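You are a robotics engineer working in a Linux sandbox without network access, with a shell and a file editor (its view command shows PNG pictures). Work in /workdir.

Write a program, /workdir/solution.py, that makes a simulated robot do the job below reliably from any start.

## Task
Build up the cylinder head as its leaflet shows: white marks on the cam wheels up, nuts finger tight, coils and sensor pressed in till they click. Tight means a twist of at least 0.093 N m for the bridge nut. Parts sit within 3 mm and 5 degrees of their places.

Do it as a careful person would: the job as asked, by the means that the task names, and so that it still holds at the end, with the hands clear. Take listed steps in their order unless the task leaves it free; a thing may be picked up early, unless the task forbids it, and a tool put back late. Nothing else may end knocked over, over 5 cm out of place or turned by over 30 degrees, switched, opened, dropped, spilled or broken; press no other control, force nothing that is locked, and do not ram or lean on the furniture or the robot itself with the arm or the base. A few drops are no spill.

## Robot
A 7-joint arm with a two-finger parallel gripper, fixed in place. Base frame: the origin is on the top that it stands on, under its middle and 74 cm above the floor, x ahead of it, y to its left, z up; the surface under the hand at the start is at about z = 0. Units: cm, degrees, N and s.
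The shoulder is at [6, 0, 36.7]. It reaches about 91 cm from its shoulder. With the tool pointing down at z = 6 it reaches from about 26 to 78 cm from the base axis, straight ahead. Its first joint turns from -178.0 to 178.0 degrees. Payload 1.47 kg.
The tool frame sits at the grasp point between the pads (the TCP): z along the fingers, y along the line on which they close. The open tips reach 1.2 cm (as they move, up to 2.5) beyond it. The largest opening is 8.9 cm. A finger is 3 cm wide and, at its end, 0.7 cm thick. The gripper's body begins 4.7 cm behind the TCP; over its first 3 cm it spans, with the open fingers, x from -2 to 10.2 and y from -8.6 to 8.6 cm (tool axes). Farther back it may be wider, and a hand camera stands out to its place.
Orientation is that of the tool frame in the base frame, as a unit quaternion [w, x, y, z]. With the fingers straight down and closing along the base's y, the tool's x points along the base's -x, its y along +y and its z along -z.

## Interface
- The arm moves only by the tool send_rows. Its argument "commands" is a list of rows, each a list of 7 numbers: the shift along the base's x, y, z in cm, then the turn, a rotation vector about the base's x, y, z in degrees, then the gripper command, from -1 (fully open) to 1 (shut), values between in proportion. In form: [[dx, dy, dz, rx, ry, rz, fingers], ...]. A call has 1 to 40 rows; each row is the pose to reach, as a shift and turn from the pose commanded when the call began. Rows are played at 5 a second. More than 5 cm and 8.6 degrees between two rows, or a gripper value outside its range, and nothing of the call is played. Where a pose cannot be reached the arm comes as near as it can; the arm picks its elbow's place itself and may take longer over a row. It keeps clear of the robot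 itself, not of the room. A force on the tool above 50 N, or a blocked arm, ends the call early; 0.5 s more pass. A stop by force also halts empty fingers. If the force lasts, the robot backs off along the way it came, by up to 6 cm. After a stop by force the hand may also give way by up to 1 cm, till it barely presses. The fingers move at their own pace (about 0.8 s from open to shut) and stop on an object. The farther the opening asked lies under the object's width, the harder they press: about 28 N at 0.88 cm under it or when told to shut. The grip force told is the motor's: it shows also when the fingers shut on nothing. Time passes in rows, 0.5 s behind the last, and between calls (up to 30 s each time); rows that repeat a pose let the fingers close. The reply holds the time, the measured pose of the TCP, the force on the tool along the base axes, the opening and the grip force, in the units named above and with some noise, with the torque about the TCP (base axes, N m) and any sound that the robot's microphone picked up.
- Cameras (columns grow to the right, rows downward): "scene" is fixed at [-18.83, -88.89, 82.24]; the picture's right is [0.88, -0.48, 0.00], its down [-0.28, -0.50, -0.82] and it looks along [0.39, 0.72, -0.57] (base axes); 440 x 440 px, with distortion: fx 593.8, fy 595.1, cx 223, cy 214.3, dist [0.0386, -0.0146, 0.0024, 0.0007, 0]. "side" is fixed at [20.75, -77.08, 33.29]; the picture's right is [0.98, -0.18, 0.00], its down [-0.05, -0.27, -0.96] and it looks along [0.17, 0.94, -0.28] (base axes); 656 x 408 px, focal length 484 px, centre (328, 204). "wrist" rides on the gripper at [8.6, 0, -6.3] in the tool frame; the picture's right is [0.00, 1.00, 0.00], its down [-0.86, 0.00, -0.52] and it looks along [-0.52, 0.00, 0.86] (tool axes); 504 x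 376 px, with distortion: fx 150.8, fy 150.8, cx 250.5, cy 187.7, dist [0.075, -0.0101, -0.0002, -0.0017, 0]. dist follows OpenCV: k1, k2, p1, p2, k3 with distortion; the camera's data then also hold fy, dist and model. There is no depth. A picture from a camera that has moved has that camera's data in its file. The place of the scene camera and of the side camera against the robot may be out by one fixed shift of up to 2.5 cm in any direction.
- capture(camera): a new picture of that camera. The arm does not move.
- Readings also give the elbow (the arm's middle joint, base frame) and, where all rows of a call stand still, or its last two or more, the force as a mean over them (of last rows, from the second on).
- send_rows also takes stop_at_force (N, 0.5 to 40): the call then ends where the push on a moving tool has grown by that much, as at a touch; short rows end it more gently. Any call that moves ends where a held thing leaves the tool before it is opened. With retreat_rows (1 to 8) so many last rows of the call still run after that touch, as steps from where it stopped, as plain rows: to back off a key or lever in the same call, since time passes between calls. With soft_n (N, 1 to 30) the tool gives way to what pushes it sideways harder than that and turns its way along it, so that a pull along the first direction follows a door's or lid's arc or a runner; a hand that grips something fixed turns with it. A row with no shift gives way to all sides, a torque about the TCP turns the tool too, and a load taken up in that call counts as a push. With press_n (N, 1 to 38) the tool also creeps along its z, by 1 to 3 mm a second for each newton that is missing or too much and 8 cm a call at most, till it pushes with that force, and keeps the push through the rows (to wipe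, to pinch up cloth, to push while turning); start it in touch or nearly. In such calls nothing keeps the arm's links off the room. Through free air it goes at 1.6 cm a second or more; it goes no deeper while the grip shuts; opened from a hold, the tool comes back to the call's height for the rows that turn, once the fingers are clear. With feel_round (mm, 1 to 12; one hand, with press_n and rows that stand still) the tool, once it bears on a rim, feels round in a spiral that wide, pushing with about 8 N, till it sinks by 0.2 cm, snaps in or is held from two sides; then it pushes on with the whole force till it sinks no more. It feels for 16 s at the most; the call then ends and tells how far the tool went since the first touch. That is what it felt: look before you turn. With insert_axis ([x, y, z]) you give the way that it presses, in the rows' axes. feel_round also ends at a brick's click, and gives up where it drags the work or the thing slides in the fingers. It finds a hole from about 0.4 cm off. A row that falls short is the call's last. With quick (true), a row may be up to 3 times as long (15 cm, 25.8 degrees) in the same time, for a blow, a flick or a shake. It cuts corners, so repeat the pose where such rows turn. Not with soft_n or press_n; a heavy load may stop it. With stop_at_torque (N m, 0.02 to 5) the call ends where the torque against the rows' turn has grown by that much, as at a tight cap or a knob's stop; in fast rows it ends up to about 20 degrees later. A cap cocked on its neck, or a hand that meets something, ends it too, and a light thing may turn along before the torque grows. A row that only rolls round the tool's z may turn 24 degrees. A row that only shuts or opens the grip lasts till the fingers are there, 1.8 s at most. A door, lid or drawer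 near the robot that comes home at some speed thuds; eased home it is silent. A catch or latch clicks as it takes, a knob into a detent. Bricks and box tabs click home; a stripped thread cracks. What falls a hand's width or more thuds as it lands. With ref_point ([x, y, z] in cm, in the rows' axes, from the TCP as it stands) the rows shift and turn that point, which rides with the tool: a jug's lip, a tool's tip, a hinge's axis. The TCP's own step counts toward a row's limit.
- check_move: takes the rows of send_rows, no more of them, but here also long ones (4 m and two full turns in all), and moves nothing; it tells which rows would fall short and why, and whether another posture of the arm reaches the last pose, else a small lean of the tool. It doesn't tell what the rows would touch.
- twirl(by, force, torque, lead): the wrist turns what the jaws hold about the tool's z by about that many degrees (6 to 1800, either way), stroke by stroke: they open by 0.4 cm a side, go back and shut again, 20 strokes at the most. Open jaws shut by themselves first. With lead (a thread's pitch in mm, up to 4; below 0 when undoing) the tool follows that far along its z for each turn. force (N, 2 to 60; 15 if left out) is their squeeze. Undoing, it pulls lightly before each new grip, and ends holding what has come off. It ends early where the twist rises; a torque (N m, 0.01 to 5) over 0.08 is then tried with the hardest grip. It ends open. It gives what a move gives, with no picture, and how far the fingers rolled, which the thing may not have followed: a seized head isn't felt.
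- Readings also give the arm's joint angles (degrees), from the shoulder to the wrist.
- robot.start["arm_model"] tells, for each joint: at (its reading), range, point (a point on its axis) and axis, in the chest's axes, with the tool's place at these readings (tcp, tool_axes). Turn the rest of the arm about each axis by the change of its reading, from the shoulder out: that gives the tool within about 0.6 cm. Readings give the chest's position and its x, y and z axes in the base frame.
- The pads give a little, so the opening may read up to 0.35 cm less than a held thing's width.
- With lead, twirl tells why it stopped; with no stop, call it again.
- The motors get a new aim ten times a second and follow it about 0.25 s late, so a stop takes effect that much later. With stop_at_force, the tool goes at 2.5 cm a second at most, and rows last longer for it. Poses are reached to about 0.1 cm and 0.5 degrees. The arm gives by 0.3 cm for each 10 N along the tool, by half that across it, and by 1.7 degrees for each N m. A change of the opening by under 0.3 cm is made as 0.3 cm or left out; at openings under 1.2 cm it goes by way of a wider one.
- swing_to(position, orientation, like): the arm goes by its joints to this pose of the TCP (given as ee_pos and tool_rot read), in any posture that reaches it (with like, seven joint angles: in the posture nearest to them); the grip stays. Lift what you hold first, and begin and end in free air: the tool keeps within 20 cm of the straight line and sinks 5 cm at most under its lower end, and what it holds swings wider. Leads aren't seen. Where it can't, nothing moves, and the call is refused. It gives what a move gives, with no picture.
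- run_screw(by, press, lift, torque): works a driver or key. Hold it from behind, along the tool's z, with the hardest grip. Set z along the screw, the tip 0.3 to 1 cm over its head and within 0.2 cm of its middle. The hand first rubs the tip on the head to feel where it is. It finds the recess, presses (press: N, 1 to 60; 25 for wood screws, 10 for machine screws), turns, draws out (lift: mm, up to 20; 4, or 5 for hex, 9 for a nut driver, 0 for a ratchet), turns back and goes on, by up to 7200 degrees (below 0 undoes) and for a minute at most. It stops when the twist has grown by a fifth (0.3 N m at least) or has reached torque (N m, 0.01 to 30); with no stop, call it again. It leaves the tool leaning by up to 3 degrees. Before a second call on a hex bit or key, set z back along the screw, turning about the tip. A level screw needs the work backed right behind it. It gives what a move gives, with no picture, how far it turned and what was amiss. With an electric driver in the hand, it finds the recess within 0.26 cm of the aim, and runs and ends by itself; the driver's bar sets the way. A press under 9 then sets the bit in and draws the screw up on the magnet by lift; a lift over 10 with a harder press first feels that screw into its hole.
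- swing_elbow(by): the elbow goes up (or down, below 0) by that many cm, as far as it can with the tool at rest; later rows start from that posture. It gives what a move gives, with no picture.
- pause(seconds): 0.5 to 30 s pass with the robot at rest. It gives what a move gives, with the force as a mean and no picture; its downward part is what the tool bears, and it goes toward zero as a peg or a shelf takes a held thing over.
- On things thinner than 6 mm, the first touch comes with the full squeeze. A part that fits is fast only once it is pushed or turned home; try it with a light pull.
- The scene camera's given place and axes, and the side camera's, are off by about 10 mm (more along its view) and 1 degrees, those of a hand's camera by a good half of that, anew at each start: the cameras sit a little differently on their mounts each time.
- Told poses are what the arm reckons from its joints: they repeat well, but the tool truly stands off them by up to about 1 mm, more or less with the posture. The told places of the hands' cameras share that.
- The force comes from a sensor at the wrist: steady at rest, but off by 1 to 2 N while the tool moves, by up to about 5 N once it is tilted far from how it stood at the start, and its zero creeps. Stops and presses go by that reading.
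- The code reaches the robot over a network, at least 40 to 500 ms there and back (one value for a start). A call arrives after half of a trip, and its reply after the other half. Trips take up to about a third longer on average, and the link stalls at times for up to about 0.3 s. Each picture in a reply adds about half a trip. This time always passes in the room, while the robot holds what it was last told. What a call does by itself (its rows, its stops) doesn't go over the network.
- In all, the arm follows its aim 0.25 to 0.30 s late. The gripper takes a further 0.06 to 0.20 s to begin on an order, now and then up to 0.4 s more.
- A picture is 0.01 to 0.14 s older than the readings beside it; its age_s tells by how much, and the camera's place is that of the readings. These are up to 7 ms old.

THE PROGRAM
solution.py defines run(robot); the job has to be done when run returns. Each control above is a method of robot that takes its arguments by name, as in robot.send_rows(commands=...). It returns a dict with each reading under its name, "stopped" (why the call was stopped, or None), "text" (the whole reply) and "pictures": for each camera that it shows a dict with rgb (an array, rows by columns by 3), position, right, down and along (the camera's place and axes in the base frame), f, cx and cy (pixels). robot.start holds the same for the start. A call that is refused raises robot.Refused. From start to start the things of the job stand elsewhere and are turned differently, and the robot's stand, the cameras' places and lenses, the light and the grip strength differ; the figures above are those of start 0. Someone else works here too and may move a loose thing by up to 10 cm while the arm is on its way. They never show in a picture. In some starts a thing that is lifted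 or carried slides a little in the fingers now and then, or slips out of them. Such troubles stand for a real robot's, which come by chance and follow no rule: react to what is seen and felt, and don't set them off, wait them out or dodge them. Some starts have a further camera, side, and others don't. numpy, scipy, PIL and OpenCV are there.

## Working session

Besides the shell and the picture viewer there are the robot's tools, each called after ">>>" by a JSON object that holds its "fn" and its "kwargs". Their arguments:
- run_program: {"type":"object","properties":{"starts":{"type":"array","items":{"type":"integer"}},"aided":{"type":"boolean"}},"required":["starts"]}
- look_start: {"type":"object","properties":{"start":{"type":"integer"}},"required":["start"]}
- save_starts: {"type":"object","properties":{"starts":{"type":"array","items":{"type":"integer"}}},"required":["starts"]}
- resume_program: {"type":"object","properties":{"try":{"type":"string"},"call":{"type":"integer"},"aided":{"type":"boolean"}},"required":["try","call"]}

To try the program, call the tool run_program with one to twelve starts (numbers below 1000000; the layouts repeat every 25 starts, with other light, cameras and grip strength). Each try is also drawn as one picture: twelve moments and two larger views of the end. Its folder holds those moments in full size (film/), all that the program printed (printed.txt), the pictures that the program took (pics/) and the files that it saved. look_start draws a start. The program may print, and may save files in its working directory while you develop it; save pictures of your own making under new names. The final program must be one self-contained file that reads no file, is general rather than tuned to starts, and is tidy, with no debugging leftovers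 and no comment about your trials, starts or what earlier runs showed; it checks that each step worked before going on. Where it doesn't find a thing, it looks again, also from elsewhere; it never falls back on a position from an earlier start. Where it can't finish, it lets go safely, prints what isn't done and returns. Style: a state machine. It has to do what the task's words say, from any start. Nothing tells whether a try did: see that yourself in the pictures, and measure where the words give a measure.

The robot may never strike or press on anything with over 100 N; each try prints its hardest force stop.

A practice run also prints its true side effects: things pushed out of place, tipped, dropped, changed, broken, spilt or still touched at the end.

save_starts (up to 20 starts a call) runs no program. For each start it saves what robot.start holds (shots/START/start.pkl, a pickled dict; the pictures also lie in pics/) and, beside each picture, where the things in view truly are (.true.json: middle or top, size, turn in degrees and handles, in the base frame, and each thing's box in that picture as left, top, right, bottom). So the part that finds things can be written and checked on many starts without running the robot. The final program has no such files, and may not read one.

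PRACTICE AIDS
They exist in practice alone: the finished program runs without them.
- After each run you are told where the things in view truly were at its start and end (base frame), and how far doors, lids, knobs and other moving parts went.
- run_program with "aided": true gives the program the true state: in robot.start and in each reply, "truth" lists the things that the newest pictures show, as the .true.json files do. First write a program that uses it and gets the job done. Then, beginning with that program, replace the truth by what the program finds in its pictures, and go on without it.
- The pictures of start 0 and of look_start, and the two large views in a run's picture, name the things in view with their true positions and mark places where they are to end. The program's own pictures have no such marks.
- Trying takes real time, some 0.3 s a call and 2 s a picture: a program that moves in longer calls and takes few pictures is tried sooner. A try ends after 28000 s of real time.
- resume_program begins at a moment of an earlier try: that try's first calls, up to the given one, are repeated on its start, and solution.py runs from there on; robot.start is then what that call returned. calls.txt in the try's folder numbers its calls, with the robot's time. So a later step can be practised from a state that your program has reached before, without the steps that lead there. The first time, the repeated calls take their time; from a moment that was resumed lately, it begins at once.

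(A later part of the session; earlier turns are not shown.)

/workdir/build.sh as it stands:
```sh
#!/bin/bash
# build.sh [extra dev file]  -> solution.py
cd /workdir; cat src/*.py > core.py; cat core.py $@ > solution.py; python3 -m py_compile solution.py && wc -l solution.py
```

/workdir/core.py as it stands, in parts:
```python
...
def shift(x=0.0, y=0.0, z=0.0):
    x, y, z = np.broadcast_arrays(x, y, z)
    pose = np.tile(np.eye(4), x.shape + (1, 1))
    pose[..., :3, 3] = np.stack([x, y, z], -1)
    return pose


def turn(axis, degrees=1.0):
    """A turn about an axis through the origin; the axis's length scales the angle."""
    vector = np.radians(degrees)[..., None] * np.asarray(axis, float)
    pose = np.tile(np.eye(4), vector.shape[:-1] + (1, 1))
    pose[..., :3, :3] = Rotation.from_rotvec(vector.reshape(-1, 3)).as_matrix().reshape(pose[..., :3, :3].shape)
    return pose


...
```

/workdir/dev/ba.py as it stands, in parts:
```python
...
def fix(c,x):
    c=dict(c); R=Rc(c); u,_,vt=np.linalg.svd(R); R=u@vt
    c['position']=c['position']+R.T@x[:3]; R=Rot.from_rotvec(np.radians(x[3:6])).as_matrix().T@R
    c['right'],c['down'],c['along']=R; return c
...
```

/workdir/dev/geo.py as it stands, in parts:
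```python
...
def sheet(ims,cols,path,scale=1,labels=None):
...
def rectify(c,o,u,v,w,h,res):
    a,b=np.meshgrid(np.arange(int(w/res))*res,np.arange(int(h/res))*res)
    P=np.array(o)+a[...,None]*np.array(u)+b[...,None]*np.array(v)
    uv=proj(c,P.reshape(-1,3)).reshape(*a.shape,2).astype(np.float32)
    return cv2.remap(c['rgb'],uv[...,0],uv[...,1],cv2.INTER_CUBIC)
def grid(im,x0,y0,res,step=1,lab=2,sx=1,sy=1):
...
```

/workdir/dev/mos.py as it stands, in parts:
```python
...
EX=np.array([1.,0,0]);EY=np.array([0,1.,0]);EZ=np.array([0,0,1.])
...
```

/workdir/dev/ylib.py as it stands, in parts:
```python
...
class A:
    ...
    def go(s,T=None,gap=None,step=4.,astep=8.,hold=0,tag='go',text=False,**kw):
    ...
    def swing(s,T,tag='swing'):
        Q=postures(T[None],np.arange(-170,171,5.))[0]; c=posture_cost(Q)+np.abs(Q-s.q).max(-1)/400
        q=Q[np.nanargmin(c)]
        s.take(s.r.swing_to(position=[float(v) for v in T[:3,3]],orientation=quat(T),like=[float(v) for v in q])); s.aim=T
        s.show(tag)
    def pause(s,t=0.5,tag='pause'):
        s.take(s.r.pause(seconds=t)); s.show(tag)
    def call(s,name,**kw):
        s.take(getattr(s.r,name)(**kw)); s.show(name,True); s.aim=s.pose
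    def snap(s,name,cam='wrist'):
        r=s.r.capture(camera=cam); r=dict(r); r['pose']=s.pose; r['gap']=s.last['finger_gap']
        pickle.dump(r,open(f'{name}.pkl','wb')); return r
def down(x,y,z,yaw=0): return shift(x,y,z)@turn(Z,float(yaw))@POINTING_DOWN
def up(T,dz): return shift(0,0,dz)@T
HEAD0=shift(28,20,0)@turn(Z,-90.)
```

View /workdir/v/a.png

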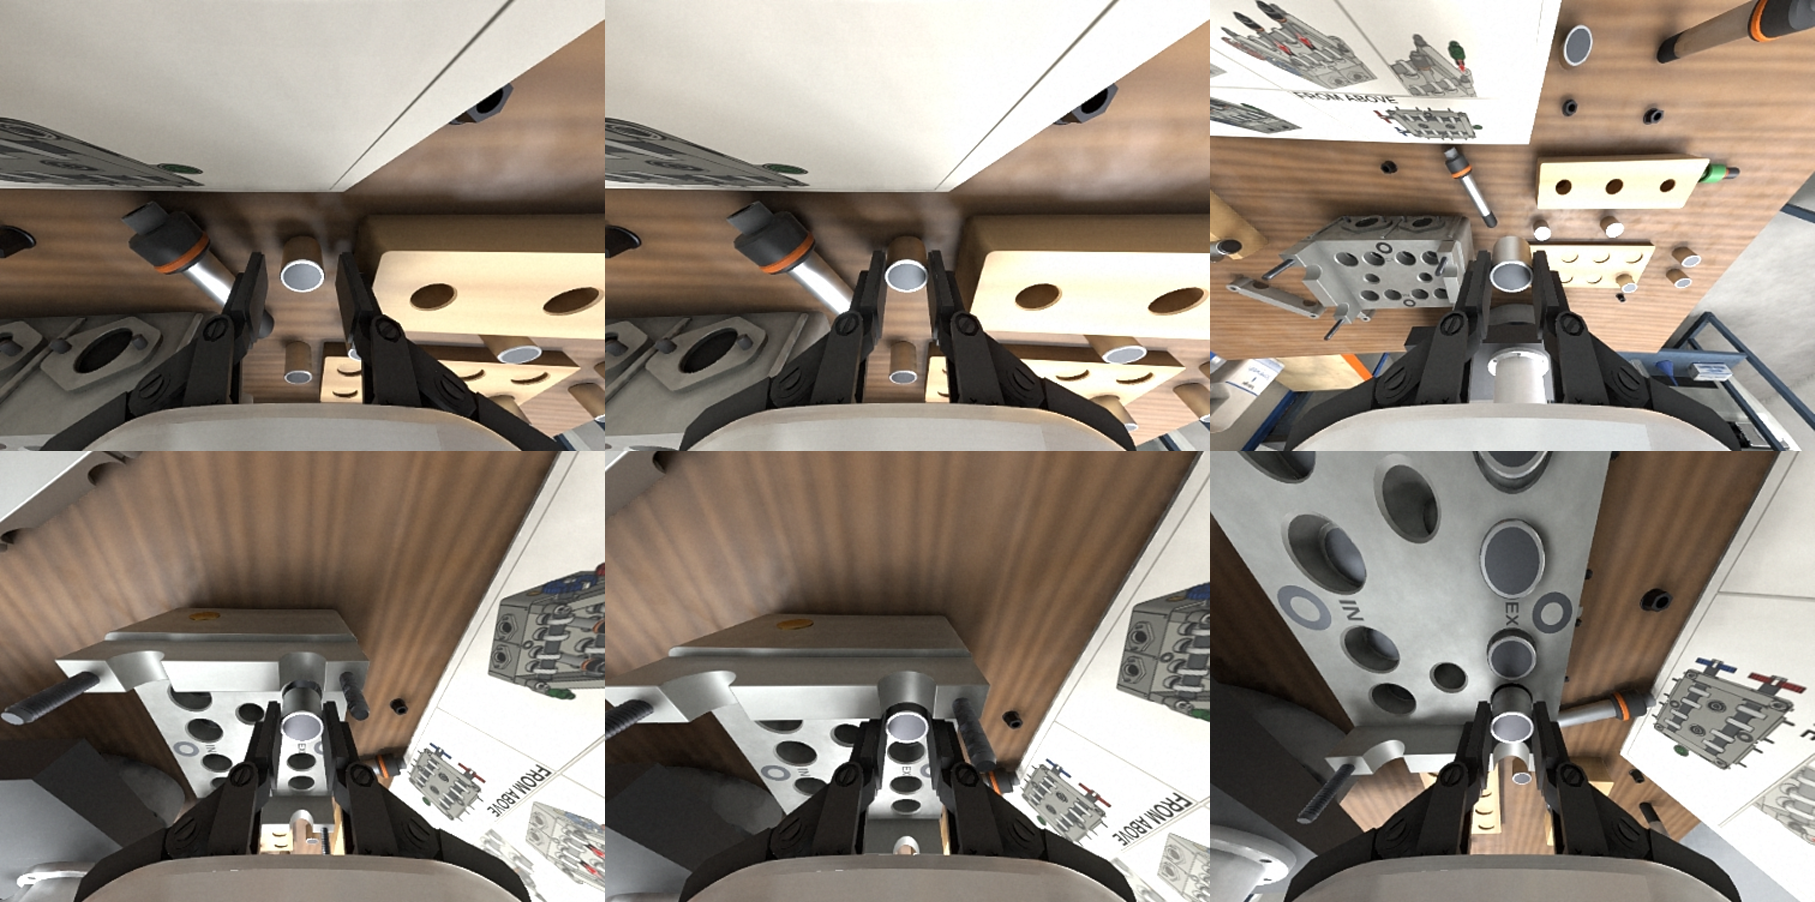

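```bash
cd /workdir
python3 - <<'E'
import json,glob
for s in range(40):
    T={}
    for f in glob.glob(f'shots/{s}/pics/*.true.json'):
        for t in json.load(open(f))['things']: T[(t['name'],tuple(t['centre']))]=t
    print(s,[(t['name'][:2],t['centre'][2],t['tilt'],t['foot_top_z']) for t in T.values() if 'cam' in t['name']],[(t['name'][:9],t['tilt'],t['centre'][2]) for t in T.values() if 'cam' not in t['name'] and (t['tilt']>0)])
E
```

```text
0 [('in', 4.0, 1, [0.8, 7.2]), ('ex', 4.0, 1, [0.8, 7.2])] []
1 [('in', 4.0, 1, [0.8, 7.2]), ('ex', 4.0, 1, [0.8, 7.2])] []
2 [('in', 4.0, 1, [0.8, 7.2]), ('ex', 4.0, 1, [0.8, 7.2])] []
3 [('in', 4.0, 1, [0.8, 7.2]), ('ex', 4.0, 1, [0.8, 7.2])] []
4 [('in', 4.0, 1, [0.8, 7.2]), ('ex', 2.3, 5, [-2.0, 6.5])] []
5 [('in', 2.3, 16, [-2.6, 7.1]), ('ex', 4.0, 1, [0.8, 7.2])] []
6 [('in', 2.3, 5, [-2.0, 6.5]), ('ex', 2.2, 5, [-2.0, 6.5])] []
7 [('in', 2.3, 5, [-2.0, 6.5]), ('ex', 2.9, 2, [-0.7, 6.5])] []
8 [('in', 4.0, 1, [0.8, 7.2]), ('ex', 2.3, 5, [-2.0, 6.5])] []
9 [('in', 2.3, 5, [-2.0, 6.5]), ('ex', 2.8, 9, [-1.2, 6.8])] []
10 [('in', 2.3, 5, [-2.0, 6.5]), ('ex', 4.0, 1, [0.8, 7.2])] []
11 [('in', 4.0, 1, [0.8, 7.2]), ('ex', 4.0, 1, [0.8, 7.2])] []
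12 [('in', 4.0, 1, [0.8, 7.2]), ('ex', 4.0, 1, [0.8, 7.2])] []
13 [('in', 4.0, 1, [0.8, 7.2]), ('ex', 4.0, 1, [0.8, 7.2])] []
14 [('in', 4.0, 1, [0.8, 7.2]), ('ex', 4.0, 1, [0.8, 7.2])] []
15 [('in', 4.0, 1, [0.8, 7.2]), ('ex', 4.0, 1, [0.8, 7.2])] []
16 [('in', 2.2, 7, [-2.2, 6.7]), ('ex', 2.4, 6, [-2.1, 6.9])] []
17 [('in', 4.0, 1, [0.8, 7.2]), ('ex', 4.0, 1, [0.8, 7.2])] []
18 [('in', 4.0, 1, [0.8, 7.2]), ('ex', 2.3, 5, [-2.0, 6.5])] []
19 [('in', 2.3, 7, [-2.2, 6.7]), ('ex', 4.0, 1, [0.8, 7.2])] []
20 [('in', 4.0, 1, [0.8, 7.2]), ('ex', 2.3, 5, [-2.0, 6.5])] []
21 [('in', 4.0, 1, [0.8, 7.2]), ('ex', 2.3, 6, [-2.1, 6.7])] []
22 [('in', 4.0, 1, [0.8, 7.2]), ('ex', 4.0, 1, [0.8, 7.2])] []
23 [('in', 4.0, 1, [0.8, 7.2]), ('ex', 2.3, 5, [-2.0, 6.5])] []
24 [('in', 2.3, 5, [-2.0, 6.5]), ('ex', 2.2, 5, [-2.0, 6.5])] []
25 [('in', 4.0, 1, [0.8, 7.2]), ('ex', 4.0, 1, [0.8, 7.2])] []
26 [('in', 4.0, 1, [0.8, 7.2]), ('ex', 4.0, 1, [0.8, 7.2])] []
27 [('in', 4.0, 1, [0.8, 7.2]), ('ex', 4.0, 1, [0.8, 7.2])] []
28 [('in', 4.0, 1, [0.8, 7.2]), ('ex', 4.0, 1, [0.8, 7.2])] []
29 [('in', 4.0, 1, [0.8, 7.2]), ('ex', 2.3, 5, [-2.0, 6.5])] []
30 [('in', 2.3, 16, [-2.6, 7.1]), ('ex', 4.0, 1, [0.8, 7.2])] []
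31 [('in', 2.3, 5, [-2.0, 6.5]), ('ex', 2.2, 5, [-2.0, 6.5])] []
32 [('in', 2.3, 5, [-2.0, 6.5]), ('ex', 2.9, 2, [-0.7, 6.5])] []
33 [('in', 4.0, 1, [0.8, 7.2]), ('ex', 2.3, 5, [-2.0, 6.5])] []
34 [('in', 2.3, 5, [-2.0, 6.5]), ('ex', 2.8, 9, [-1.2, 6.8])] []
35 [('in', 2.3, 5, [-2.0, 6.5]), ('ex', 4.0, 1, [0.8, 7.2])] []
36 [('in', 4.0, 1, [0.8, 7.2]), ('ex', 4.0, 1, [0.8, 7.2])] []
37 [('in', 4.0, 1, [0.8, 7.2]), ('ex', 4.0, 1, [0.8, 7.2])] []
38 [('in', 4.0, 1, [0.8, 7.2]), ('ex', 4.0, 1, [0.8, 7.2])] []
39 [('in', 4.0, 1, [0.8, 7.2]), ('ex', 4.0, 1, [0.8, 7.2])] []
```

```bash
cd /workdir && cat > /tmp/a.py <<'E'
import sys; sys.path.insert(0,'dev')
from mos import *
x=np.load('dev/x0.npy')
S=[fix(c,x) for c in pickle.load(open('runs/006_start0/survey.pkl','rb'))]
P=[fix(pk(f'runs/004_start0/part{k}'),x) for k in range(11)]
H=[fix(pk(f'runs/004_start0/head{k}'),x) for k in range(15)]
t2=fix(pk('runs/007_start0/t2'),x)
def R(c,x0,y0,z,w=20,res=0.04): return grid(rectify(c,[x0,y0,z],EX,EY,w,w,res),x0,y0,res)
ims=[R(t2,32,0,1.2),R(P[7],32,-38,1.2),R(P[10],6,-32,0.6),R(t2,54,-24,0.2),R(S[3],54,-24,0.2),R(S[2],54,-24,0.2)]
sheet(ims,3,'v/a.png')
E
python3 /tmp/a.py
```

```text
(no output)
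```

View /workdir/v/a.png

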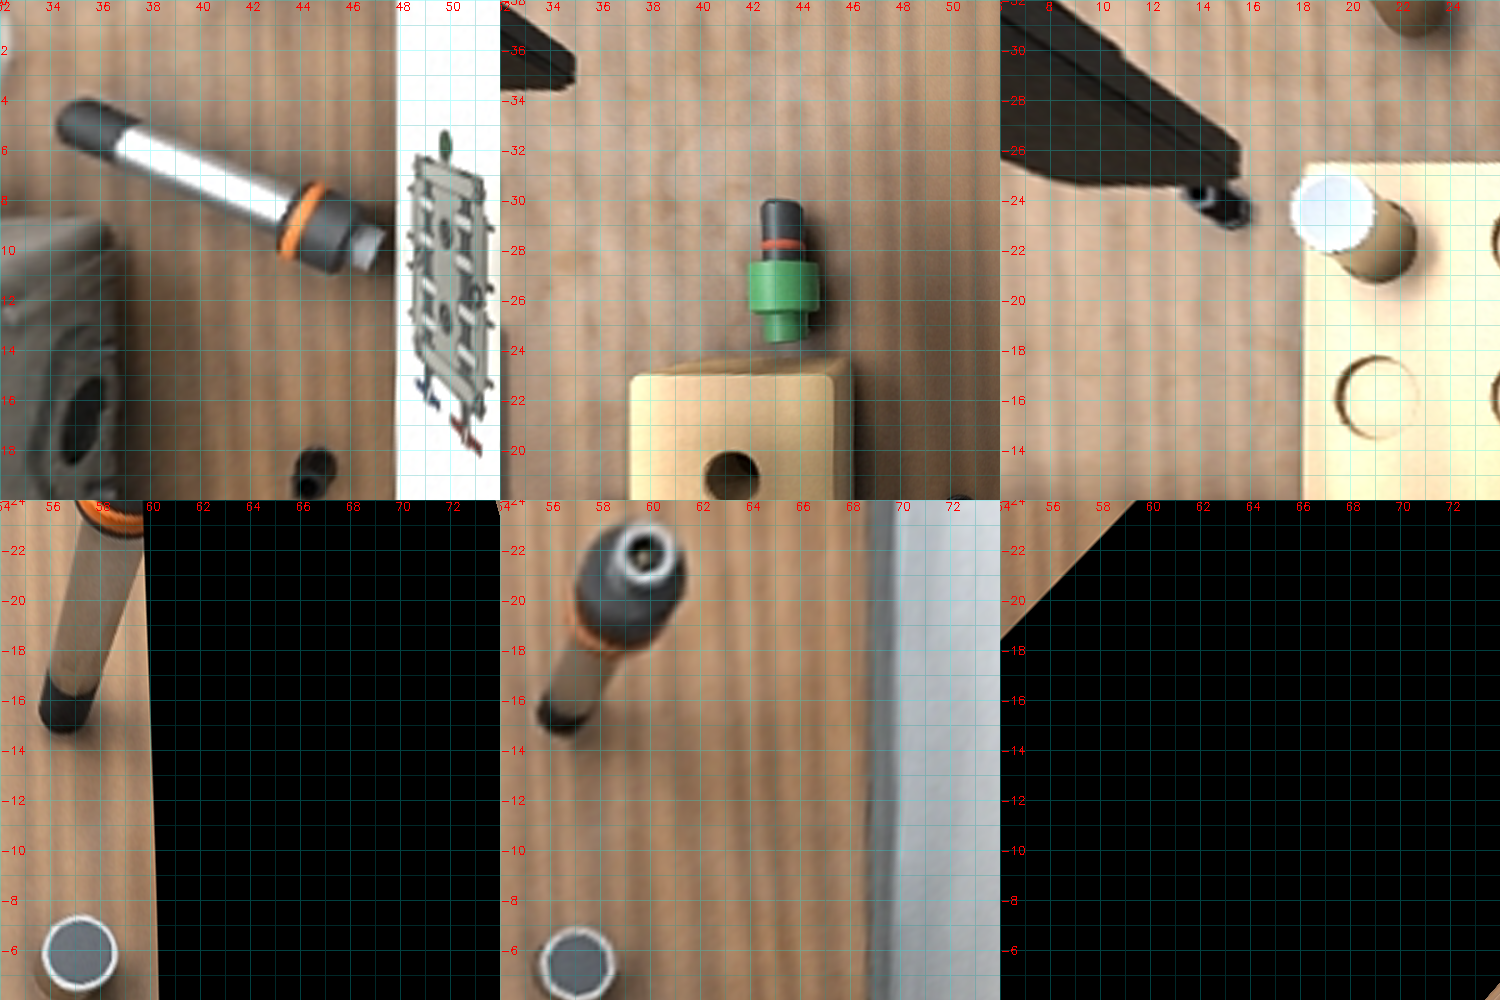

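```bash
cd /workdir && cat > dev/f2.py <<'E'
def run(robot):
    a=A(robot); a.v=False
    taps=[(42.9,1.4,0),(27.8,-31.1,0),(21.5,-22.0,1),(34.5,-15.9,0),(33.8,-4.0,0),(29.0,1.7,0),(22.1,-32.4,0),(56.7,-5.3,0)]
    yaws=[90,20,90,0,0,-90,20,-120]
    bores=[(x,y) for y in (4.2,-4.2) for x in (-6.1,-2.3,2.3,6.1)]
    for k,((x,y,z),yaw,b) in enumerate(zip(taps,yaws,bores)):
        G=down(x,y,z+2.6-0.8+2.48,yaw)
        a.go(gap=4.6,tag='open'); a.swing(up(G,18)); a.go(up(G,5)); a.go(G,step=0.5,stop_at_force=4)
        a.go(gap=0,tag='shut'); a.go(up(G,18))
        P=HEAD0@down(b[0],b[1],7+1.8+2.48,0 if b[1]>0 else 0)
        a.swing(up(P,10)); a.go(up(P,0.6),step=3,hold=1)
        a.v=True; a.go(up(P,-1.5),step=0.2,stop_at_force=4,tag='ins'); a.v=False
        a.go(gap=3.8,tag='open'); a.go(up(a.aim,12))
    a.v=True
    for k,(x,y,Y_) in enumerate([(30.6,57.1,-4.2),(39.6,58.6,4.2)]):
        print('--- cam',k)
        C=shift(x,y,4.0)@turn(Z,-81.); G=C@down(2.05,0,2.5-1.0,0)
        a.go(gap=4.4); a.swing(up(G,18)); a.go(up(G,5)); a.snap(f'c{k}a'); a.go(G,step=0.5,stop_at_force=4); a.snap(f'c{k}b')
        a.go(gap=0,tag='shut'); a.go(up(G,2),step=0.5); a.pause(); a.go(up(G,18)); a.pause(); a.snap(f'c{k}c'); a.snap(f'c{k}cs','side')
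        P=HEAD0@down(-0.05,Y_+0.2*k,9.5+1.5,0)
        a.swing(up(P,12)); a.go(up(P,2.5),step=3,hold=1); a.snap(f'c{k}d')
        a.go(up(P,-0.5),step=0.2,stop_at_force=6,tag='ins'); a.pause(); a.go(gap=3.6); a.snap(f'c{k}e'); a.go(up(a.aim,12)); a.snap(f'c{k}f')
    for k,(x,y,h,X_) in enumerate([(16.1,50.4,43,-9.6),(15.5,38.2,23,9.6)]):
        print('--- bridge',k)
        G=down(x,y,0.8+2.5,h)
        a.go(gap=4.0); a.swing(up(G,18)); a.go(up(G,5)); a.snap(f'b{k}a'); a.go(G,step=0.5,stop_at_force=4); a.snap(f'b{k}b')
        a.go(gap=0,tag='shut'); a.go(up(G,18)); a.pause(); a.snap(f'b{k}c')
        P=HEAD0@down(X_,0,9.5+0.8+2.5,90)
        a.swing(up(P,12)); a.go(up(P,3.6),step=3,hold=1); a.snap(f'b{k}d')
        a.go(up(P,-0.3),step=0.2,stop_at_force=4,tag='ins'); a.pause()
        if a.pose[2,3]>P[2,3]+0.4:
            a.go(hold=3,press_n=8,feel_round=4,tag='feel',text=True); a.pause()
            a.go(up(a.aim,P[2,3]-0.3-a.aim[2,3]),step=0.2,stop_at_force=6,tag='ins'); a.pause()
        a.go(gap=3.6); a.snap(f'b{k}e'); a.go(up(a.aim,12)); a.snap(f'b{k}f')
E
./build.sh dev/ylib.py dev/f2.py
```

```text
390 solution.py
```

>>> {"fn": "run_program", "kwargs": {"starts": [0]}}

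```text
start 0: the program ran to its end; ended at 334 s after 174 calls; force stops 0; side effects: none; picture: runs/008_start0/film.png
truly, at the start (base frame, cm): cylinder head middle [28.0, 18.3, 6.3], turned -90.0 degrees; bucket tappet middle [42.9, 1.4, 1.3], turned 63.0 degrees; bucket tappet middle [27.8, -31.1, 1.3], turned 45.0 degrees; bucket tappet middle [21.5, -22.0, 2.3], turned 42.0 degrees; bucket tappet middle [34.5, -15.9, 1.3], turned -17.0 degrees; bucket tappet middle [33.8, -4.0, 1.3], turned -166.0 degrees; bucket tappet middle [29.0, 1.7, 1.3], turned 43.0 degrees; bucket tappet middle [22.1, -32.4, 1.3], turned -42.0 degrees; bucket tappet middle [56.7, -5.3, 1.3], turned 19.0 degrees; inlet camshaft middle [30.6, 57.1, 4.0], turned -81.0 degrees; exhaust camshaft middle [39.6, 58.6, 4.0], turned -81.0 degrees; bearing bridge middle [16.1, 50.4, 1.1], turned 133.0 degrees; bearing bridge middle [15.5, 38.2, 1.1], turned -67.0 degrees; bridge nut middle [44.3, 19.4, 0.7], turned -124.0 degrees; bridge nut middle [50.5, -16.6, 0.7], turned -129.0 degrees; bridge nut middle [51.7, -6.0, 0.7], turned -33.0 degrees
truly, at the end (base frame, cm): cylinder head middle [28.0, 18.3, 6.3], turned -90.0 degrees; bucket tappet middle [32.2, 26.1, 6.7], turned -117.0 degrees; bucket tappet middle [32.2, 22.3, 6.7], turned -64.0 degrees; bucket tappet middle [32.2, 17.7, 6.7], turned -136.0 degrees; bucket tappet middle [32.2, 13.9, 6.7], turned -107.0 degrees; bucket tappet middle [23.8, 26.1, 6.7], turned 103.0 degrees; bucket tappet middle [23.8, 22.3, 6.7], turned 45.0 degrees; bucket tappet middle [23.8, 17.7, 6.7], turned -152.0 degrees; bucket tappet middle [23.8, 13.9, 6.7], turned 47.0 degrees; inlet camshaft middle [23.8, 22.0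, 9.6], turned -90.0 degrees; exhaust camshaft middle [32.2, 22.0, 9.6], turned -90.0 degrees; bearing bridge middle [28.0, 29.5, 10.7], turned 89.0 degrees; bearing bridge middle [28.0, 10.4, 10.7], turned -90.0 degrees; bridge nut middle [44.3, 19.4, 0.7], turned -124.0 degrees; bridge nut middle [50.5, -16.6, 0.7], turned -129.0 degrees; bridge nut middle [51.7, -6.0, 0.7], turned -33.0 degrees
w 1: the force on the tool changed by as much as was asked; the commanded pose now lies on the row's line, as far along as the tool got
   >> stopped in row 1: the force on the tool changed by as much as was asked; the commanded pose now lies on the row's line, as far along as the tool got
pause t303.6 p 27.93 29.51 12.64 | err 0.00 0.00 0.00 / 0.0 0.0 0.0 F 1.8 -0.9 1.0 T -0.010 0.410 0.680 gap 2.0 27.1 
go t304.9 p 27.93 29.51 12.63 | err 0.00 0.00 -0.01 / 0.0 0.0 -0.9 F 0.8 -0.7 -0.2 T 0.120 0.110 0.000 gap 3.56 0.0 
go t306.7 p 27.90 29.51 24.68 | err -0.03 0.00 0.04 / 0.1 -0.0 -0.8 F 1.2 -0.3 -0.3 T 0.060 0.180 0.020 gap 3.56 0.1 
--- bridge 1
go t308.2 p 27.93 29.52 24.65 | err 0.00 0.01 0.01 / 0.0 0.0 -0.9 F 1.2 -0.5 -0.1 T 0.090 0.190 0.020 gap 3.97 0.1 
swing t310.1 p 15.48 38.25 21.35 | err -0.02 0.05 0.05 / -0.0 0.1 -0.0 F 1.3 -0.5 0.0 T 0.090 0.190 0.020 gap 3.97 0.1 
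go t311.7 p 15.54 38.22 8.29 | err 0.04 0.02 -0.01 / -0.0 0.2 -0.2 F 1.0 -0.8 0.3 T 0.140 0.160 0.020 gap 3.97 0.1 
go t315.1 p 15.48 38.23 3.33 | err -0.02 0.03 0.03 / -0.0 0.2 -0.2 F 0.9 -0.6 0.0 T 0.120 0.160 0.030 gap 3.97 0.0 
shut t316.8 p 15.48 38.19 3.33 | err -0.02 -0.01 0.03 / -0.0 0.2 -0.2 F 1.5 -0.4 0.3 T 0.170 0.040 0.020 gap 2.0 28.3 
go t318.6 p 15.50 38.15 21.27 | err 0.00 -0.05 -0.03 / -0.2 0.2 -0.0 F 1.1 -0.7 -1.4 T 0.110 0.160 0.020 gap 2.0 28.0 
pause t319.9 p 15.51 38.17 21.31 | err 0.01 -0.03 0.01 / -0.0 0.2 -0.0 F 1.1 -0.5 -1.3 T 0.090 0.160 0.020 gap 2.0 27.7 
swing t322.7 p 27.99 10.41 24.75 | err -0.01 0.01 -0.05 / 0.1 0.1 -0.0 F 1.1 -0.4 -1.2 T 0.070 0.180 0.010 gap 2.0 28.4 
go t324.3 p 28.00 10.40 16.38 | err -0.00 0.00 -0.02 / 0.1 0.1 -0.0 F 1.1 -0.5 -1.1 T 0.090 0.160 0.020 gap 2.0 28.0 
ins t329.5 p 28.03 10.46 12.96 | err 0.03 0.06 0.46 / 0.1 0.1 -0.0 F 0.8 -0.8 -1.3 T 0.130 0.100 0.020 gap 2.0 28.4 stopped in row 20: the force on the tool changed by as much as was asked; the commanded pose now lies on the row's line, as far along as the tool got
   >> stopped in row 20: the force on the tool changed by as much as was asked; the commanded pose now lies on the row's line, as far along as the tool got
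pause t330.7 p 28.02 10.45 12.96 | err -0.01 -0.01 0.00 / 0.0 0.0 0.0 F 0.8 -0.5 -1.0 T 0.090 0.110 0.020 gap 2.0 27.9 
go t331.9 p 28.01 10.40 12.96 | err -0.02 -0.06 0.00 / 0.0 0.0 0.0 F 0.9 -0.4 -0.1 T 0.080 0.130 0.020 gap 3.56 0.0 
go t333.7 p 27.96 10.43 25.02 | err -0.07 -0.03 0.06 / 0.1 -0.3 -0.0 F 0.9 -0.5 0.2 T 0.090 0.140 0.020 gap 3.56 0.1
```

```bash
cd /workdir; cat runs/008_start0/printed.txt | grep -v '^swing\|>> stops' | cut -c1-190; tail -2 runs/008_start0/calls.txt | cut -c1-200
```

```text
ins t21.5 p 32.21 26.09 9.81 | err 0.01 -0.01 0.03 / 0.2 -0.0 0.2 F 0.0 -0.2 0.0 T 0.040 0.010 0.000 gap 2.75 27.9 
ins t48.3 p 32.20 22.32 9.80 | err 0.00 0.02 0.02 / -0.2 -0.0 -0.0 F -0.1 -0.1 -0.2 T 0.030 -0.020 0.000 gap 2.75 28.1 
ins t77.1 p 32.23 17.70 9.78 | err 0.03 -0.00 -0.00 / 0.0 -0.0 0.2 F 0.1 -0.3 -0.2 T 0.060 0.040 0.010 gap 2.75 27.8 
ins t100.6 p 32.21 14.00 11.02 | err 0.01 0.10 1.24 / 0.2 0.2 0.1 F 0.0 0.4 -0.7 T 0.090 0.030 0.020 gap 2.81 28.0 stopped in row 7: the force on the tool changed by as much as was asked; th
   >> stopped in row 7: the force on the tool changed by as much as was asked; the commanded pose now lies on the row's line, as far along as the tool got
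ins t124.3 p 23.81 26.11 9.76 | err 0.01 0.01 -0.02 / 0.0 -0.0 -0.0 F 0.2 -0.4 0.0 T 0.070 0.040 0.010 gap 2.81 27.9 
ins t145.0 p 23.80 22.29 10.99 | err 0.00 -0.01 1.21 / -0.1 -0.1 -0.0 F 0.1 -0.3 -0.6 T 0.060 0.020 0.000 gap 2.75 27.8 stopped in row 7: the force on the tool changed by as much as was aske
   >> stopped in row 7: the force on the tool changed by as much as was asked; the commanded pose now lies on the row's line, as far along as the tool got
ins t172.3 p 23.81 17.74 9.76 | err 0.01 0.04 -0.02 / 0.0 -0.2 0.2 F 0.3 0.0 -0.2 T 0.020 0.050 0.020 gap 2.75 28.1 
ins t193.1 p 23.82 13.88 9.78 | err 0.02 -0.02 -0.00 / -0.0 0.2 -0.2 F 0.9 -0.1 -0.4 T 0.040 0.110 0.020 gap 2.75 27.7 
--- cam 0
go t197.1 p 23.79 13.86 21.76 | err -0.01 -0.04 -0.02 / -0.0 0.2 -0.2 F 0.7 -0.5 0.1 T 0.080 0.110 0.020 gap 4.35 0.1 
go t201.4 p 30.89 55.07 10.50 | err -0.03 -0.01 0.00 / -0.1 0.1 0.2 F 0.6 -0.2 -0.1 T 0.050 0.090 0.030 gap 4.35 0.2 
go t204.5 p 30.93 55.08 5.49 | err 0.01 0.00 -0.01 / -0.1 0.1 0.2 F 0.7 -0.5 0.0 T 0.060 0.110 0.020 gap 4.35 0.1 
shut t206.7 p 30.92 55.08 5.51 | err -0.00 0.00 0.01 / 0.3 0.2 0.3 F 0.5 0.7 0.2 T 0.350 0.170 0.020 gap 2.0 27.8 
go t208.4 p 30.97 55.01 7.51 | err 0.05 -0.07 0.01 / -0.2 0.1 0.2 F 0.9 -0.4 -6.6 T -0.160 0.080 0.000 gap 2.0 27.9 
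pause t209.7 p 30.94 55.02 7.49 | err 0.02 -0.06 -0.01 / -0.2 0.1 0.2 F 0.7 -0.4 -6.9 T -0.170 0.060 0.000 gap 2.0 28.3 
go t211.4 p 30.92 55.05 23.44 | err -0.00 -0.03 -0.06 / -0.3 0.1 0.2 F 0.4 -0.2 -6.4 T -0.180 0.030 0.020 gap 2.0 28.0 
pause t212.6 p 30.92 55.06 23.43 | err -0.00 -0.02 -0.07 / -0.3 0.1 0.2 F 0.5 -0.5 -6.6 T -0.150 0.040 0.010 gap 2.0 27.8 
go t218.2 p 23.78 20.06 13.53 | err -0.02 0.01 0.03 / -0.2 0.1 0.2 F 0.9 -0.4 -6.6 T -0.170 0.140 0.010 gap 2.0 28.2 
ins t222.1 p 23.81 20.00 11.20 | err 0.01 -0.05 0.70 / 0.1 -0.1 0.2 F 0.8 -0.6 -6.0 T -0.090 0.130 0.010 gap 2.0 27.4 stopped in row 14: the force on the tool changed by as much as was asked
   >> stopped in row 14: the force on the tool changed by as much as was asked; the commanded pose now lies on the row's line, as far along as the tool got
pause t223.3 p 23.82 20.01 11.21 | err 0.01 0.01 0.01 / -0.1 -0.1 -0.0 F 0.3 -2.5 -5.9 T -0.100 0.130 0.020 gap 2.0 27.8 
go t225.5 p 23.81 20.01 11.09 | err 0.00 0.01 -0.11 / -0.1 -0.1 -0.0 F 0.8 -0.4 -0.1 T 0.080 0.120 0.020 gap 3.56 0.0 
go t227.1 p 23.83 20.03 23.21 | err 0.02 0.03 0.01 / 0.1 -0.2 -0.0 F 0.9 -0.3 0.3 T 0.070 0.140 0.010 gap 3.56 0.1 
--- cam 1
go t228.6 p 23.81 20.01 23.16 | err 0.00 0.01 -0.04 / 0.0 0.0 0.0 F 0.8 -0.7 -0.2 T 0.120 0.130 0.020 gap 4.35 0.1 
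go t233.2 p 39.91 56.52 10.50 | err -0.01 -0.06 0.00 / 0.1 0.2 -0.1 F 0.5 -0.8 -0.4 T 0.130 0.070 0.020 gap 4.35 0.1 
go t236.3 p 39.91 56.53 5.48 | err -0.01 -0.05 -0.02 / 0.1 0.2 -0.1 F 0.8 -0.1 0.0 T 0.040 0.120 0.020 gap 4.35 0.1 
shut t237.9 p 39.95 56.52 5.51 | err 0.03 -0.06 0.01 / 0.2 0.0 -0.1 F 1.5 0.1 0.8 T -0.350 0.040 -0.010 gap 2.0 28.1 
go t240.3 p 39.94 56.63 7.54 | err 0.02 0.05 0.04 / -0.2 0.1 -0.1 F 0.6 -0.4 -6.8 T -0.170 0.070 0.010 gap 2.0 27.6 
pause t241.6 p 39.94 56.62 7.53 | err 0.02 0.04 0.03 / -0.2 0.1 -0.1 F 0.6 -0.3 -6.8 T -0.180 0.060 0.010 gap 2.0 27.8 
go t243.3 p 39.94 56.55 23.51 | err 0.02 -0.03 0.01 / -0.2 0.1 -0.1 F 1.1 -0.5 -6.3 T -0.110 0.130 0.010 gap 2.0 28.0 
pause t244.5 p 39.94 56.58 23.53 | err 0.02 0.00 0.03 / -0.2 0.1 -0.1 F 0.6 -0.7 -6.9 T -0.120 0.060 0.020 gap 2.0 27.8 
go t250.3 p 32.44 19.98 13.54 | err 0.04 -0.07 0.04 / -0.0 0.2 -0.1 F 0.7 -0.7 -6.7 T -0.130 0.110 0.010 gap 2.0 28.3 
ins t254.2 p 32.28 20.02 11.25 | err -0.12 -0.03 0.75 / 0.1 0.2 -0.0 F -2.0 -0.3 -5.7 T -0.020 0.170 0.070 gap 2.0 28.4 stopped in row 13: the force on the tool changed by as much as was ask
   >> stopped in row 13: the force on the tool changed by as much as was asked; the commanded pose now lies on the row's line, as far along as the tool got
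pause t255.4 p 32.28 20.02 11.25 | err 0.00 0.00 0.00 / 0.0 0.0 0.0 F -2.3 -0.6 -5.3 T 0.040 0.150 0.080 gap 2.0 28.2 
go t256.6 p 32.45 20.08 11.28 | err 0.17 0.06 0.03 / -0.2 -0.4 0.0 F 0.7 -0.4 -0.2 T 0.060 0.130 0.020 gap 3.56 0.1 
go t258.4 p 32.47 20.07 23.31 | err 0.19 0.05 0.06 / -0.1 -0.6 0.2 F 1.0 0.0 0.3 T 0.030 0.130 0.010 gap 3.56 0.2 
--- bridge 0
go t259.8 p 32.50 20.02 23.26 | err 0.22 0.00 0.01 / -0.1 -0.4 0.2 F 0.9 -0.2 -0.2 T 0.050 0.140 0.010 gap 3.97 0.1 
go t264.2 p 16.12 50.43 8.30 | err 0.02 0.03 0.00 / -0.1 -0.0 -0.0 F 0.6 -0.4 -0.1 T 0.060 0.100 -0.010 gap 3.97 0.1 
go t267.5 p 16.16 50.41 3.34 | err 0.06 0.01 0.04 / -0.1 -0.0 -0.0 F 0.9 -0.4 -0.2 T 0.070 0.130 0.010 gap 3.97 0.0 
shut t269.2 p 16.16 50.41 3.33 | err 0.06 0.01 0.03 / -0.1 -0.0 -0.1 F 0.8 -0.4 -0.2 T 0.060 0.120 0.010 gap 2.0 27.8 
go t270.9 p 16.13 50.33 21.28 | err 0.03 -0.07 -0.02 / -0.3 0.0 -0.0 F 0.9 -0.6 -1.8 T 0.100 0.140 0.000 gap 2.0 27.5 
pause t272.2 p 16.14 50.40 21.30 | err 0.04 0.00 0.00 / -0.1 -0.0 -0.0 F 0.7 -0.4 -1.4 T 0.090 0.100 0.020 gap 2.0 28.2 
go t277.3 p 28.05 29.61 16.44 | err 0.05 0.01 0.04 / 0.1 -0.1 0.0 F 0.5 -0.6 -1.4 T 0.100 0.090 0.010 gap 2.0 28.1 
ins t279.5 p 28.01 29.59 15.61 | err 0.01 -0.01 3.11 / 0.1 -0.1 0.0 F 0.6 -0.4 -1.5 T 0.080 0.100 0.020 gap 2.0 27.8 stopped in row 6: the force on the tool changed by as much as was asked; 
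   >> stopped in row 6: the force on the tool changed by as much as was asked; the commanded pose now lies on the row's line, as far along as the tool got
pause t281.0 p 28.02 29.59 15.61 | err 0.01 0.00 0.00 / 0.0 0.0 0.0 F 0.5 -0.5 -1.3 T 0.080 0.080 0.020 gap 2.0 28.3 
feel t299.8 p 27.93 29.52 12.65 | err -0.08 -0.07 -2.96 / -0.2 -0.8 -1.9 F 5.9 -1.5 6.9 T 0.040 0.110 1.030 gap 2.08 28.0 
   >> mean force: [1.16, -0.01, 5.7] | the tool went since the first touch: [-0.09, -0.08, -0.29]
pause t301.0 p 27.93 29.51 12.64 | err 0.00 -0.01 -0.01 / 0.1 -0.1 -0.2 F 4.9 -1.7 7.7 T 0.000 0.130 0.910 gap 2.08 27.8 
ins t302.3 p 27.93 29.51 12.64 | err 0.00 -0.01 0.14 / 0.1 -0.2 0.7 F 1.3 -0.6 -0.1 T 0.160 0.070 0.650 gap 2.0 27.6 stopped in row 1: the force on the tool changed by as much as was asked; 
   >> stopped in row 1: the force on the tool changed by as much as was asked; the commanded pose now lies on the row's line, as far along as the tool got
pause t303.6 p 27.93 29.51 12.64 | err 0.00 0.00 0.00 / 0.0 0.0 0.0 F 1.8 -0.9 1.0 T -0.010 0.410 0.680 gap 2.0 27.1 
go t304.9 p 27.93 29.51 12.63 | err 0.00 0.00 -0.01 / 0.0 0.0 -0.9 F 0.8 -0.7 -0.2 T 0.120 0.110 0.000 gap 3.56 0.0 
go t306.7 p 27.90 29.51 24.68 | err -0.03 0.00 0.04 / 0.1 -0.0 -0.8 F 1.2 -0.3 -0.3 T 0.060 0.180 0.020 gap 3.56 0.1 
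--- bridge 1
go t308.2 p 27.93 29.52 24.65 | err 0.00 0.01 0.01 / 0.0 0.0 -0.9 F 1.2 -0.5 -0.1 T 0.090 0.190 0.020 gap 3.97 0.1 
go t311.7 p 15.54 38.22 8.29 | err 0.04 0.02 -0.01 / -0.0 0.2 -0.2 F 1.0 -0.8 0.3 T 0.140 0.160 0.020 gap 3.97 0.1 
go t315.1 p 15.48 38.23 3.33 | err -0.02 0.03 0.03 / -0.0 0.2 -0.2 F 0.9 -0.6 0.0 T 0.120 0.160 0.030 gap 3.97 0.0 
shut t316.8 p 15.48 38.19 3.33 | err -0.02 -0.01 0.03 / -0.0 0.2 -0.2 F 1.5 -0.4 0.3 T 0.170 0.040 0.020 gap 2.0 28.3 
go t318.6 p 15.50 38.15 21.27 | err 0.00 -0.05 -0.03 / -0.2 0.2 -0.0 F 1.1 -0.7 -1.4 T 0.110 0.160 0.020 gap 2.0 28.0 
pause t319.9 p 15.51 38.17 21.31 | err 0.01 -0.03 0.01 / -0.0 0.2 -0.0 F 1.1 -0.5 -1.3 T 0.090 0.160 0.020 gap 2.0 27.7 
go t324.3 p 28.00 10.40 16.38 | err -0.00 0.00 -0.02 / 0.1 0.1 -0.0 F 1.1 -0.5 -1.1 T 0.090 0.160 0.020 gap 2.0 28.0 
ins t329.5 p 28.03 10.46 12.96 | err 0.03 0.06 0.46 / 0.1 0.1 -0.0 F 0.8 -0.8 -1.3 T 0.130 0.100 0.020 gap 2.0 28.4 stopped in row 20: the force on the tool changed by as much as was asked; 
   >> stopped in row 20: the force on the tool changed by as much as was asked; the commanded pose now lies on the row's line, as far along as the tool got
pause t330.7 p 28.02 10.45 12.96 | err -0.01 -0.01 0.00 / 0.0 0.0 0.0 F 0.8 -0.5 -1.0 T 0.090 0.110 0.020 gap 2.0 27.9 
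go t331.9 p 28.01 10.40 12.96 | err -0.02 -0.06 0.00 / 0.0 0.0 0.0 F 0.9 -0.4 -0.1 T 0.080 0.130 0.020 gap 3.56 0.0 
go t333.7 p 27.96 10.43 25.02 | err -0.07 -0.03 0.06 / 0.1 -0.3 -0.0 F 0.9 -0.5 0.2 T 0.090 0.140 0.020 gap 3.56 0.1 
173 333.7 s send_rows
174 334.0 s capture
```

```bash
cd /workdir
cat > dev/f3.py <<'E'
def run(robot):
    a=A(robot); a.g=-0.0
    nuts=[(44.3,19.4,90),(50.5,-16.6,-90),(51.7,-6.0,-150),(14.8,-23.85,-60)]
    studs=[(-9.6,6.6),(9.6,6.6),(9.6,-6.6),(-9.6,-6.6)]
    for k,((x,y,h),(X_,Y_)) in enumerate(list(zip(nuts,studs))[:2]):
        print('--- nut',k)
        G=down(x,y,0.45+2.52,h); a.v=False
        a.go(gap=3.2); a.swing(up(G,20)); a.go(up(G,5)); a.snap(f'n{k}a'); a.v=True; a.go(G,step=0.5,stop_at_force=4); a.snap(f'n{k}b')
        a.go(gap=0,tag='shut'); a.go(up(G,20)); a.snap(f'n{k}c')
        P=HEAD0@down(X_,Y_,12.5+0.45+2.52,0)
        a.swing(up(P,8)); a.go(up(P,0.6),step=3,hold=1); a.snap(f'n{k}d')
        a.go(up(P,-1.0),step=0.15,stop_at_force=3,tag='ins'); a.pause(); a.snap(f'n{k}e')
        if k==1: a.go(hold=5,press_n=4,tag='press',text=True)
        for i in range(6):
            print(a.q)
            a.call('twirl',by=360 if i==0 else 1080,lead=1.25,torque=0.11); print(a.q); a.snap(f'n{k}f{i}')
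            if 'twist' in a.last['text'] : break
        a.go(gap=3.0); a.go(up(a.aim,10)); a.snap(f'n{k}g')
E
./build.sh dev/ylib.py dev/f3.py
```

```text
374 solution.py
```

>>> {"fn": "resume_program", "kwargs": {"try": "008_start0", "call": 173}}

```text
start 0: the program ran to its end; ended at 693 s after 49 calls; force stops 0; side effects: none; picture: runs/009_start0/film.png
truly, at the start (base frame, cm): cylinder head middle [28.0, 18.3, 6.3], turned -90.0 degrees; bucket tappet middle [42.9, 1.4, 1.3], turned 63.0 degrees; bucket tappet middle [27.8, -31.1, 1.3], turned 45.0 degrees; bucket tappet middle [21.5, -22.0, 2.3], turned 42.0 degrees; bucket tappet middle [34.5, -15.9, 1.3], turned -17.0 degrees; bucket tappet middle [33.8, -4.0, 1.3], turned -166.0 degrees; bucket tappet middle [29.0, 1.7, 1.3], turned 43.0 degrees; bucket tappet middle [22.1, -32.4, 1.3], turned -42.0 degrees; bucket tappet middle [56.7, -5.3, 1.3], turned 19.0 degrees; inlet camshaft middle [30.6, 57.1, 4.0], turned -81.0 degrees; exhaust camshaft middle [39.6, 58.6, 4.0], turned -81.0 degrees; bearing bridge middle [16.1, 50.4, 1.1], turned 133.0 degrees; bearing bridge middle [15.5, 38.2, 1.1], turned -67.0 degrees; bridge nut middle [44.3, 19.4, 0.7], turned -124.0 degrees; bridge nut middle [50.5, -16.6, 0.7], turned -129.0 degrees; bridge nut middle [51.7, -6.0, 0.7], turned -33.0 degrees
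truly, at the end (base frame, cm): cylinder head middle [28.0, 18.3, 6.3], turned -90.0 degrees; bucket tappet middle [32.2, 26.1, 6.7], turned -117.0 degrees; bucket tappet middle [32.2, 22.3, 6.7], turned -64.0 degrees; bucket tappet middle [32.2, 17.7, 6.7], turned -137.0 degrees; bucket tappet middle [32.2, 13.9, 6.7], turned -107.0 degrees; bucket tappet middle [23.8, 26.1, 6.7], turned 103.0 degrees; bucket tappet middle [23.8, 22.3, 6.7], turned 45.0 degrees; bucket tappet middle [23.8, 17.7, 6.7], turned -152.0 degrees; bucket tappet middle [23.8, 13.9, 6.7], turned 47.0 degrees; inlet camshaft middle [23.8, 22.0, 9.6], turned -90.0 degrees; exhaust camshaft middle [32.2, 22.0, 9.6], turned -90.0 degrees; bearing bridge middle [28.0, 29.5, 10.7], turned 89.0 degrees; bearing bridge middle [28.0, 10.4, 10.7], turned -90.0 degrees; bridge nut middle [34.6, 29.5, 12.4], turned 51.0 degrees; bridge nut middle [34.6, 10.5, 12.4], turned -173.0 degrees; bridge nut middle [51.7, -6.0, 0.7], turned -33.0 degrees
go t522.2 p 50.53 -16.60 2.96 | err 0.03 0.00 -0.01 / -0.1 -0.1 -0.2 F 0.8 -0.3 0.2 T 0.060 0.110 0.020 gap 3.05 0.0 
shut t523.9 p 50.54 -16.60 2.99 | err 0.04 0.00 0.02 / -0.1 -0.1 -0.0 F 0.6 -0.3 0.5 T 0.070 0.100 0.010 gap 1.32 27.7 
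go t525.9 p 50.49 -16.53 23.03 | err -0.01 0.07 0.06 / -0.1 -0.1 -0.0 F 0.9 -0.1 -0.4 T 0.020 0.110 0.020 gap 1.32 27.8 
swing t528.8 p 34.67 10.41 23.46 | err 0.07 0.01 -0.01 / -0.1 0.2 -0.0 F 0.7 -0.2 -0.1 T 0.050 0.100 0.010 gap 1.32 27.7 
go t530.6 p 34.64 10.34 16.05 | err 0.04 -0.06 -0.02 / -0.2 -0.0 -0.0 F 0.8 -0.3 -0.2 T 0.060 0.110 0.020 gap 1.32 27.5 
ins t532.9 p 34.68 10.36 15.52 | err 0.08 -0.04 1.05 / -0.2 -0.0 -0.0 F 0.8 -0.4 0.3 T 0.080 0.110 0.010 gap 1.32 27.4 stopped in row 6: the force on the tool changed by as much as was asked; the commanded pose now lies on the row's line, as far along as the tool got
   >> stopped in row 6: the force on the tool changed by as much as was asked; the commanded pose now lies on the row's line, as far along as the tool got
pause t534.1 p 34.68 10.36 15.52 | err 0.00 0.00 0.00 / 0.0 0.0 0.0 F 0.7 -0.4 0.1 T 0.060 0.110 0.010 gap 1.32 28.2 
press t536.4 p 34.67 10.36 15.52 | err -0.01 0.00 0.00 / 0.2 -0.2 0.0 F 1.1 -0.4 2.8 T 0.080 0.100 0.010 gap 1.32 27.9 
   >> mean force: [-0.1, -0.78, 3.84]
[ 17.6 -11.    2.4 162.3   0.8  28.6 109.4]
twirl t563.8 p 34.59 10.46 15.36 | err -0.08 0.10 -0.16 / -0.2 0.6 -0.0 F 0.6 -0.1 0.2 T 0.040 0.080 0.030 gap 2.13 0.1 
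   >> mean force: [0.6, -0.29, 0.26] | fingers rolled: 360.0 | strokes: 3
[  9.2 -10.5  11.9 161.8   4.1  29.  107.3]
[  9.2 -10.5  11.9 161.8   4.1  29.  107.3]
twirl t633.3 p 34.63 10.48 14.80 | err 0.04 0.02 -0.56 / 0.3 0.5 -0.7 F 0.7 -0.3 -0.2 T 0.070 0.100 0.020 gap 2.13 0.0 
   >> mean force: [0.8, -0.2, -0.38] | fingers rolled: 1080.0 | strokes: 7
[  1.2  -9.5  20.2 161.6   7.9  28.3 104.8]
[  1.2  -9.5  20.2 161.6   7.9  28.3 104.8]
twirl t690.1 p 34.61 10.54 14.43 | err -0.02 0.06 -0.37 / -0.3 -0.3 8.4 F 0.9 -0.4 -0.2 T 0.090 0.140 0.030 gap 2.13 0.0 the twist at the wrist rose to the torque asked for
   >> mean force: [0.78, -0.34, -0.12] | fingers rolled: 748.0 | strokes: 6 | stopped: the twist at the wrist rose to the torque asked for
[ -4.5  -9.   26.6 161.7   8.7  27.3  96.4]
go t691.6 p 34.61 10.54 14.43 | err 0.00 0.00 0.00 / 0.0 0.0 0.0 F 1.0 -0.3 -0.2 T 0.090 0.150 0.020 gap 3.05 0.2 
go t693.0 p 34.60 10.57 24.51 | err -0.01 0.03 0.08 / 0.1 -0.1 -0.0 F 0.8 -0.1 -0.3 T 0.040 0.140 0.020 gap 3.05 0.0
```

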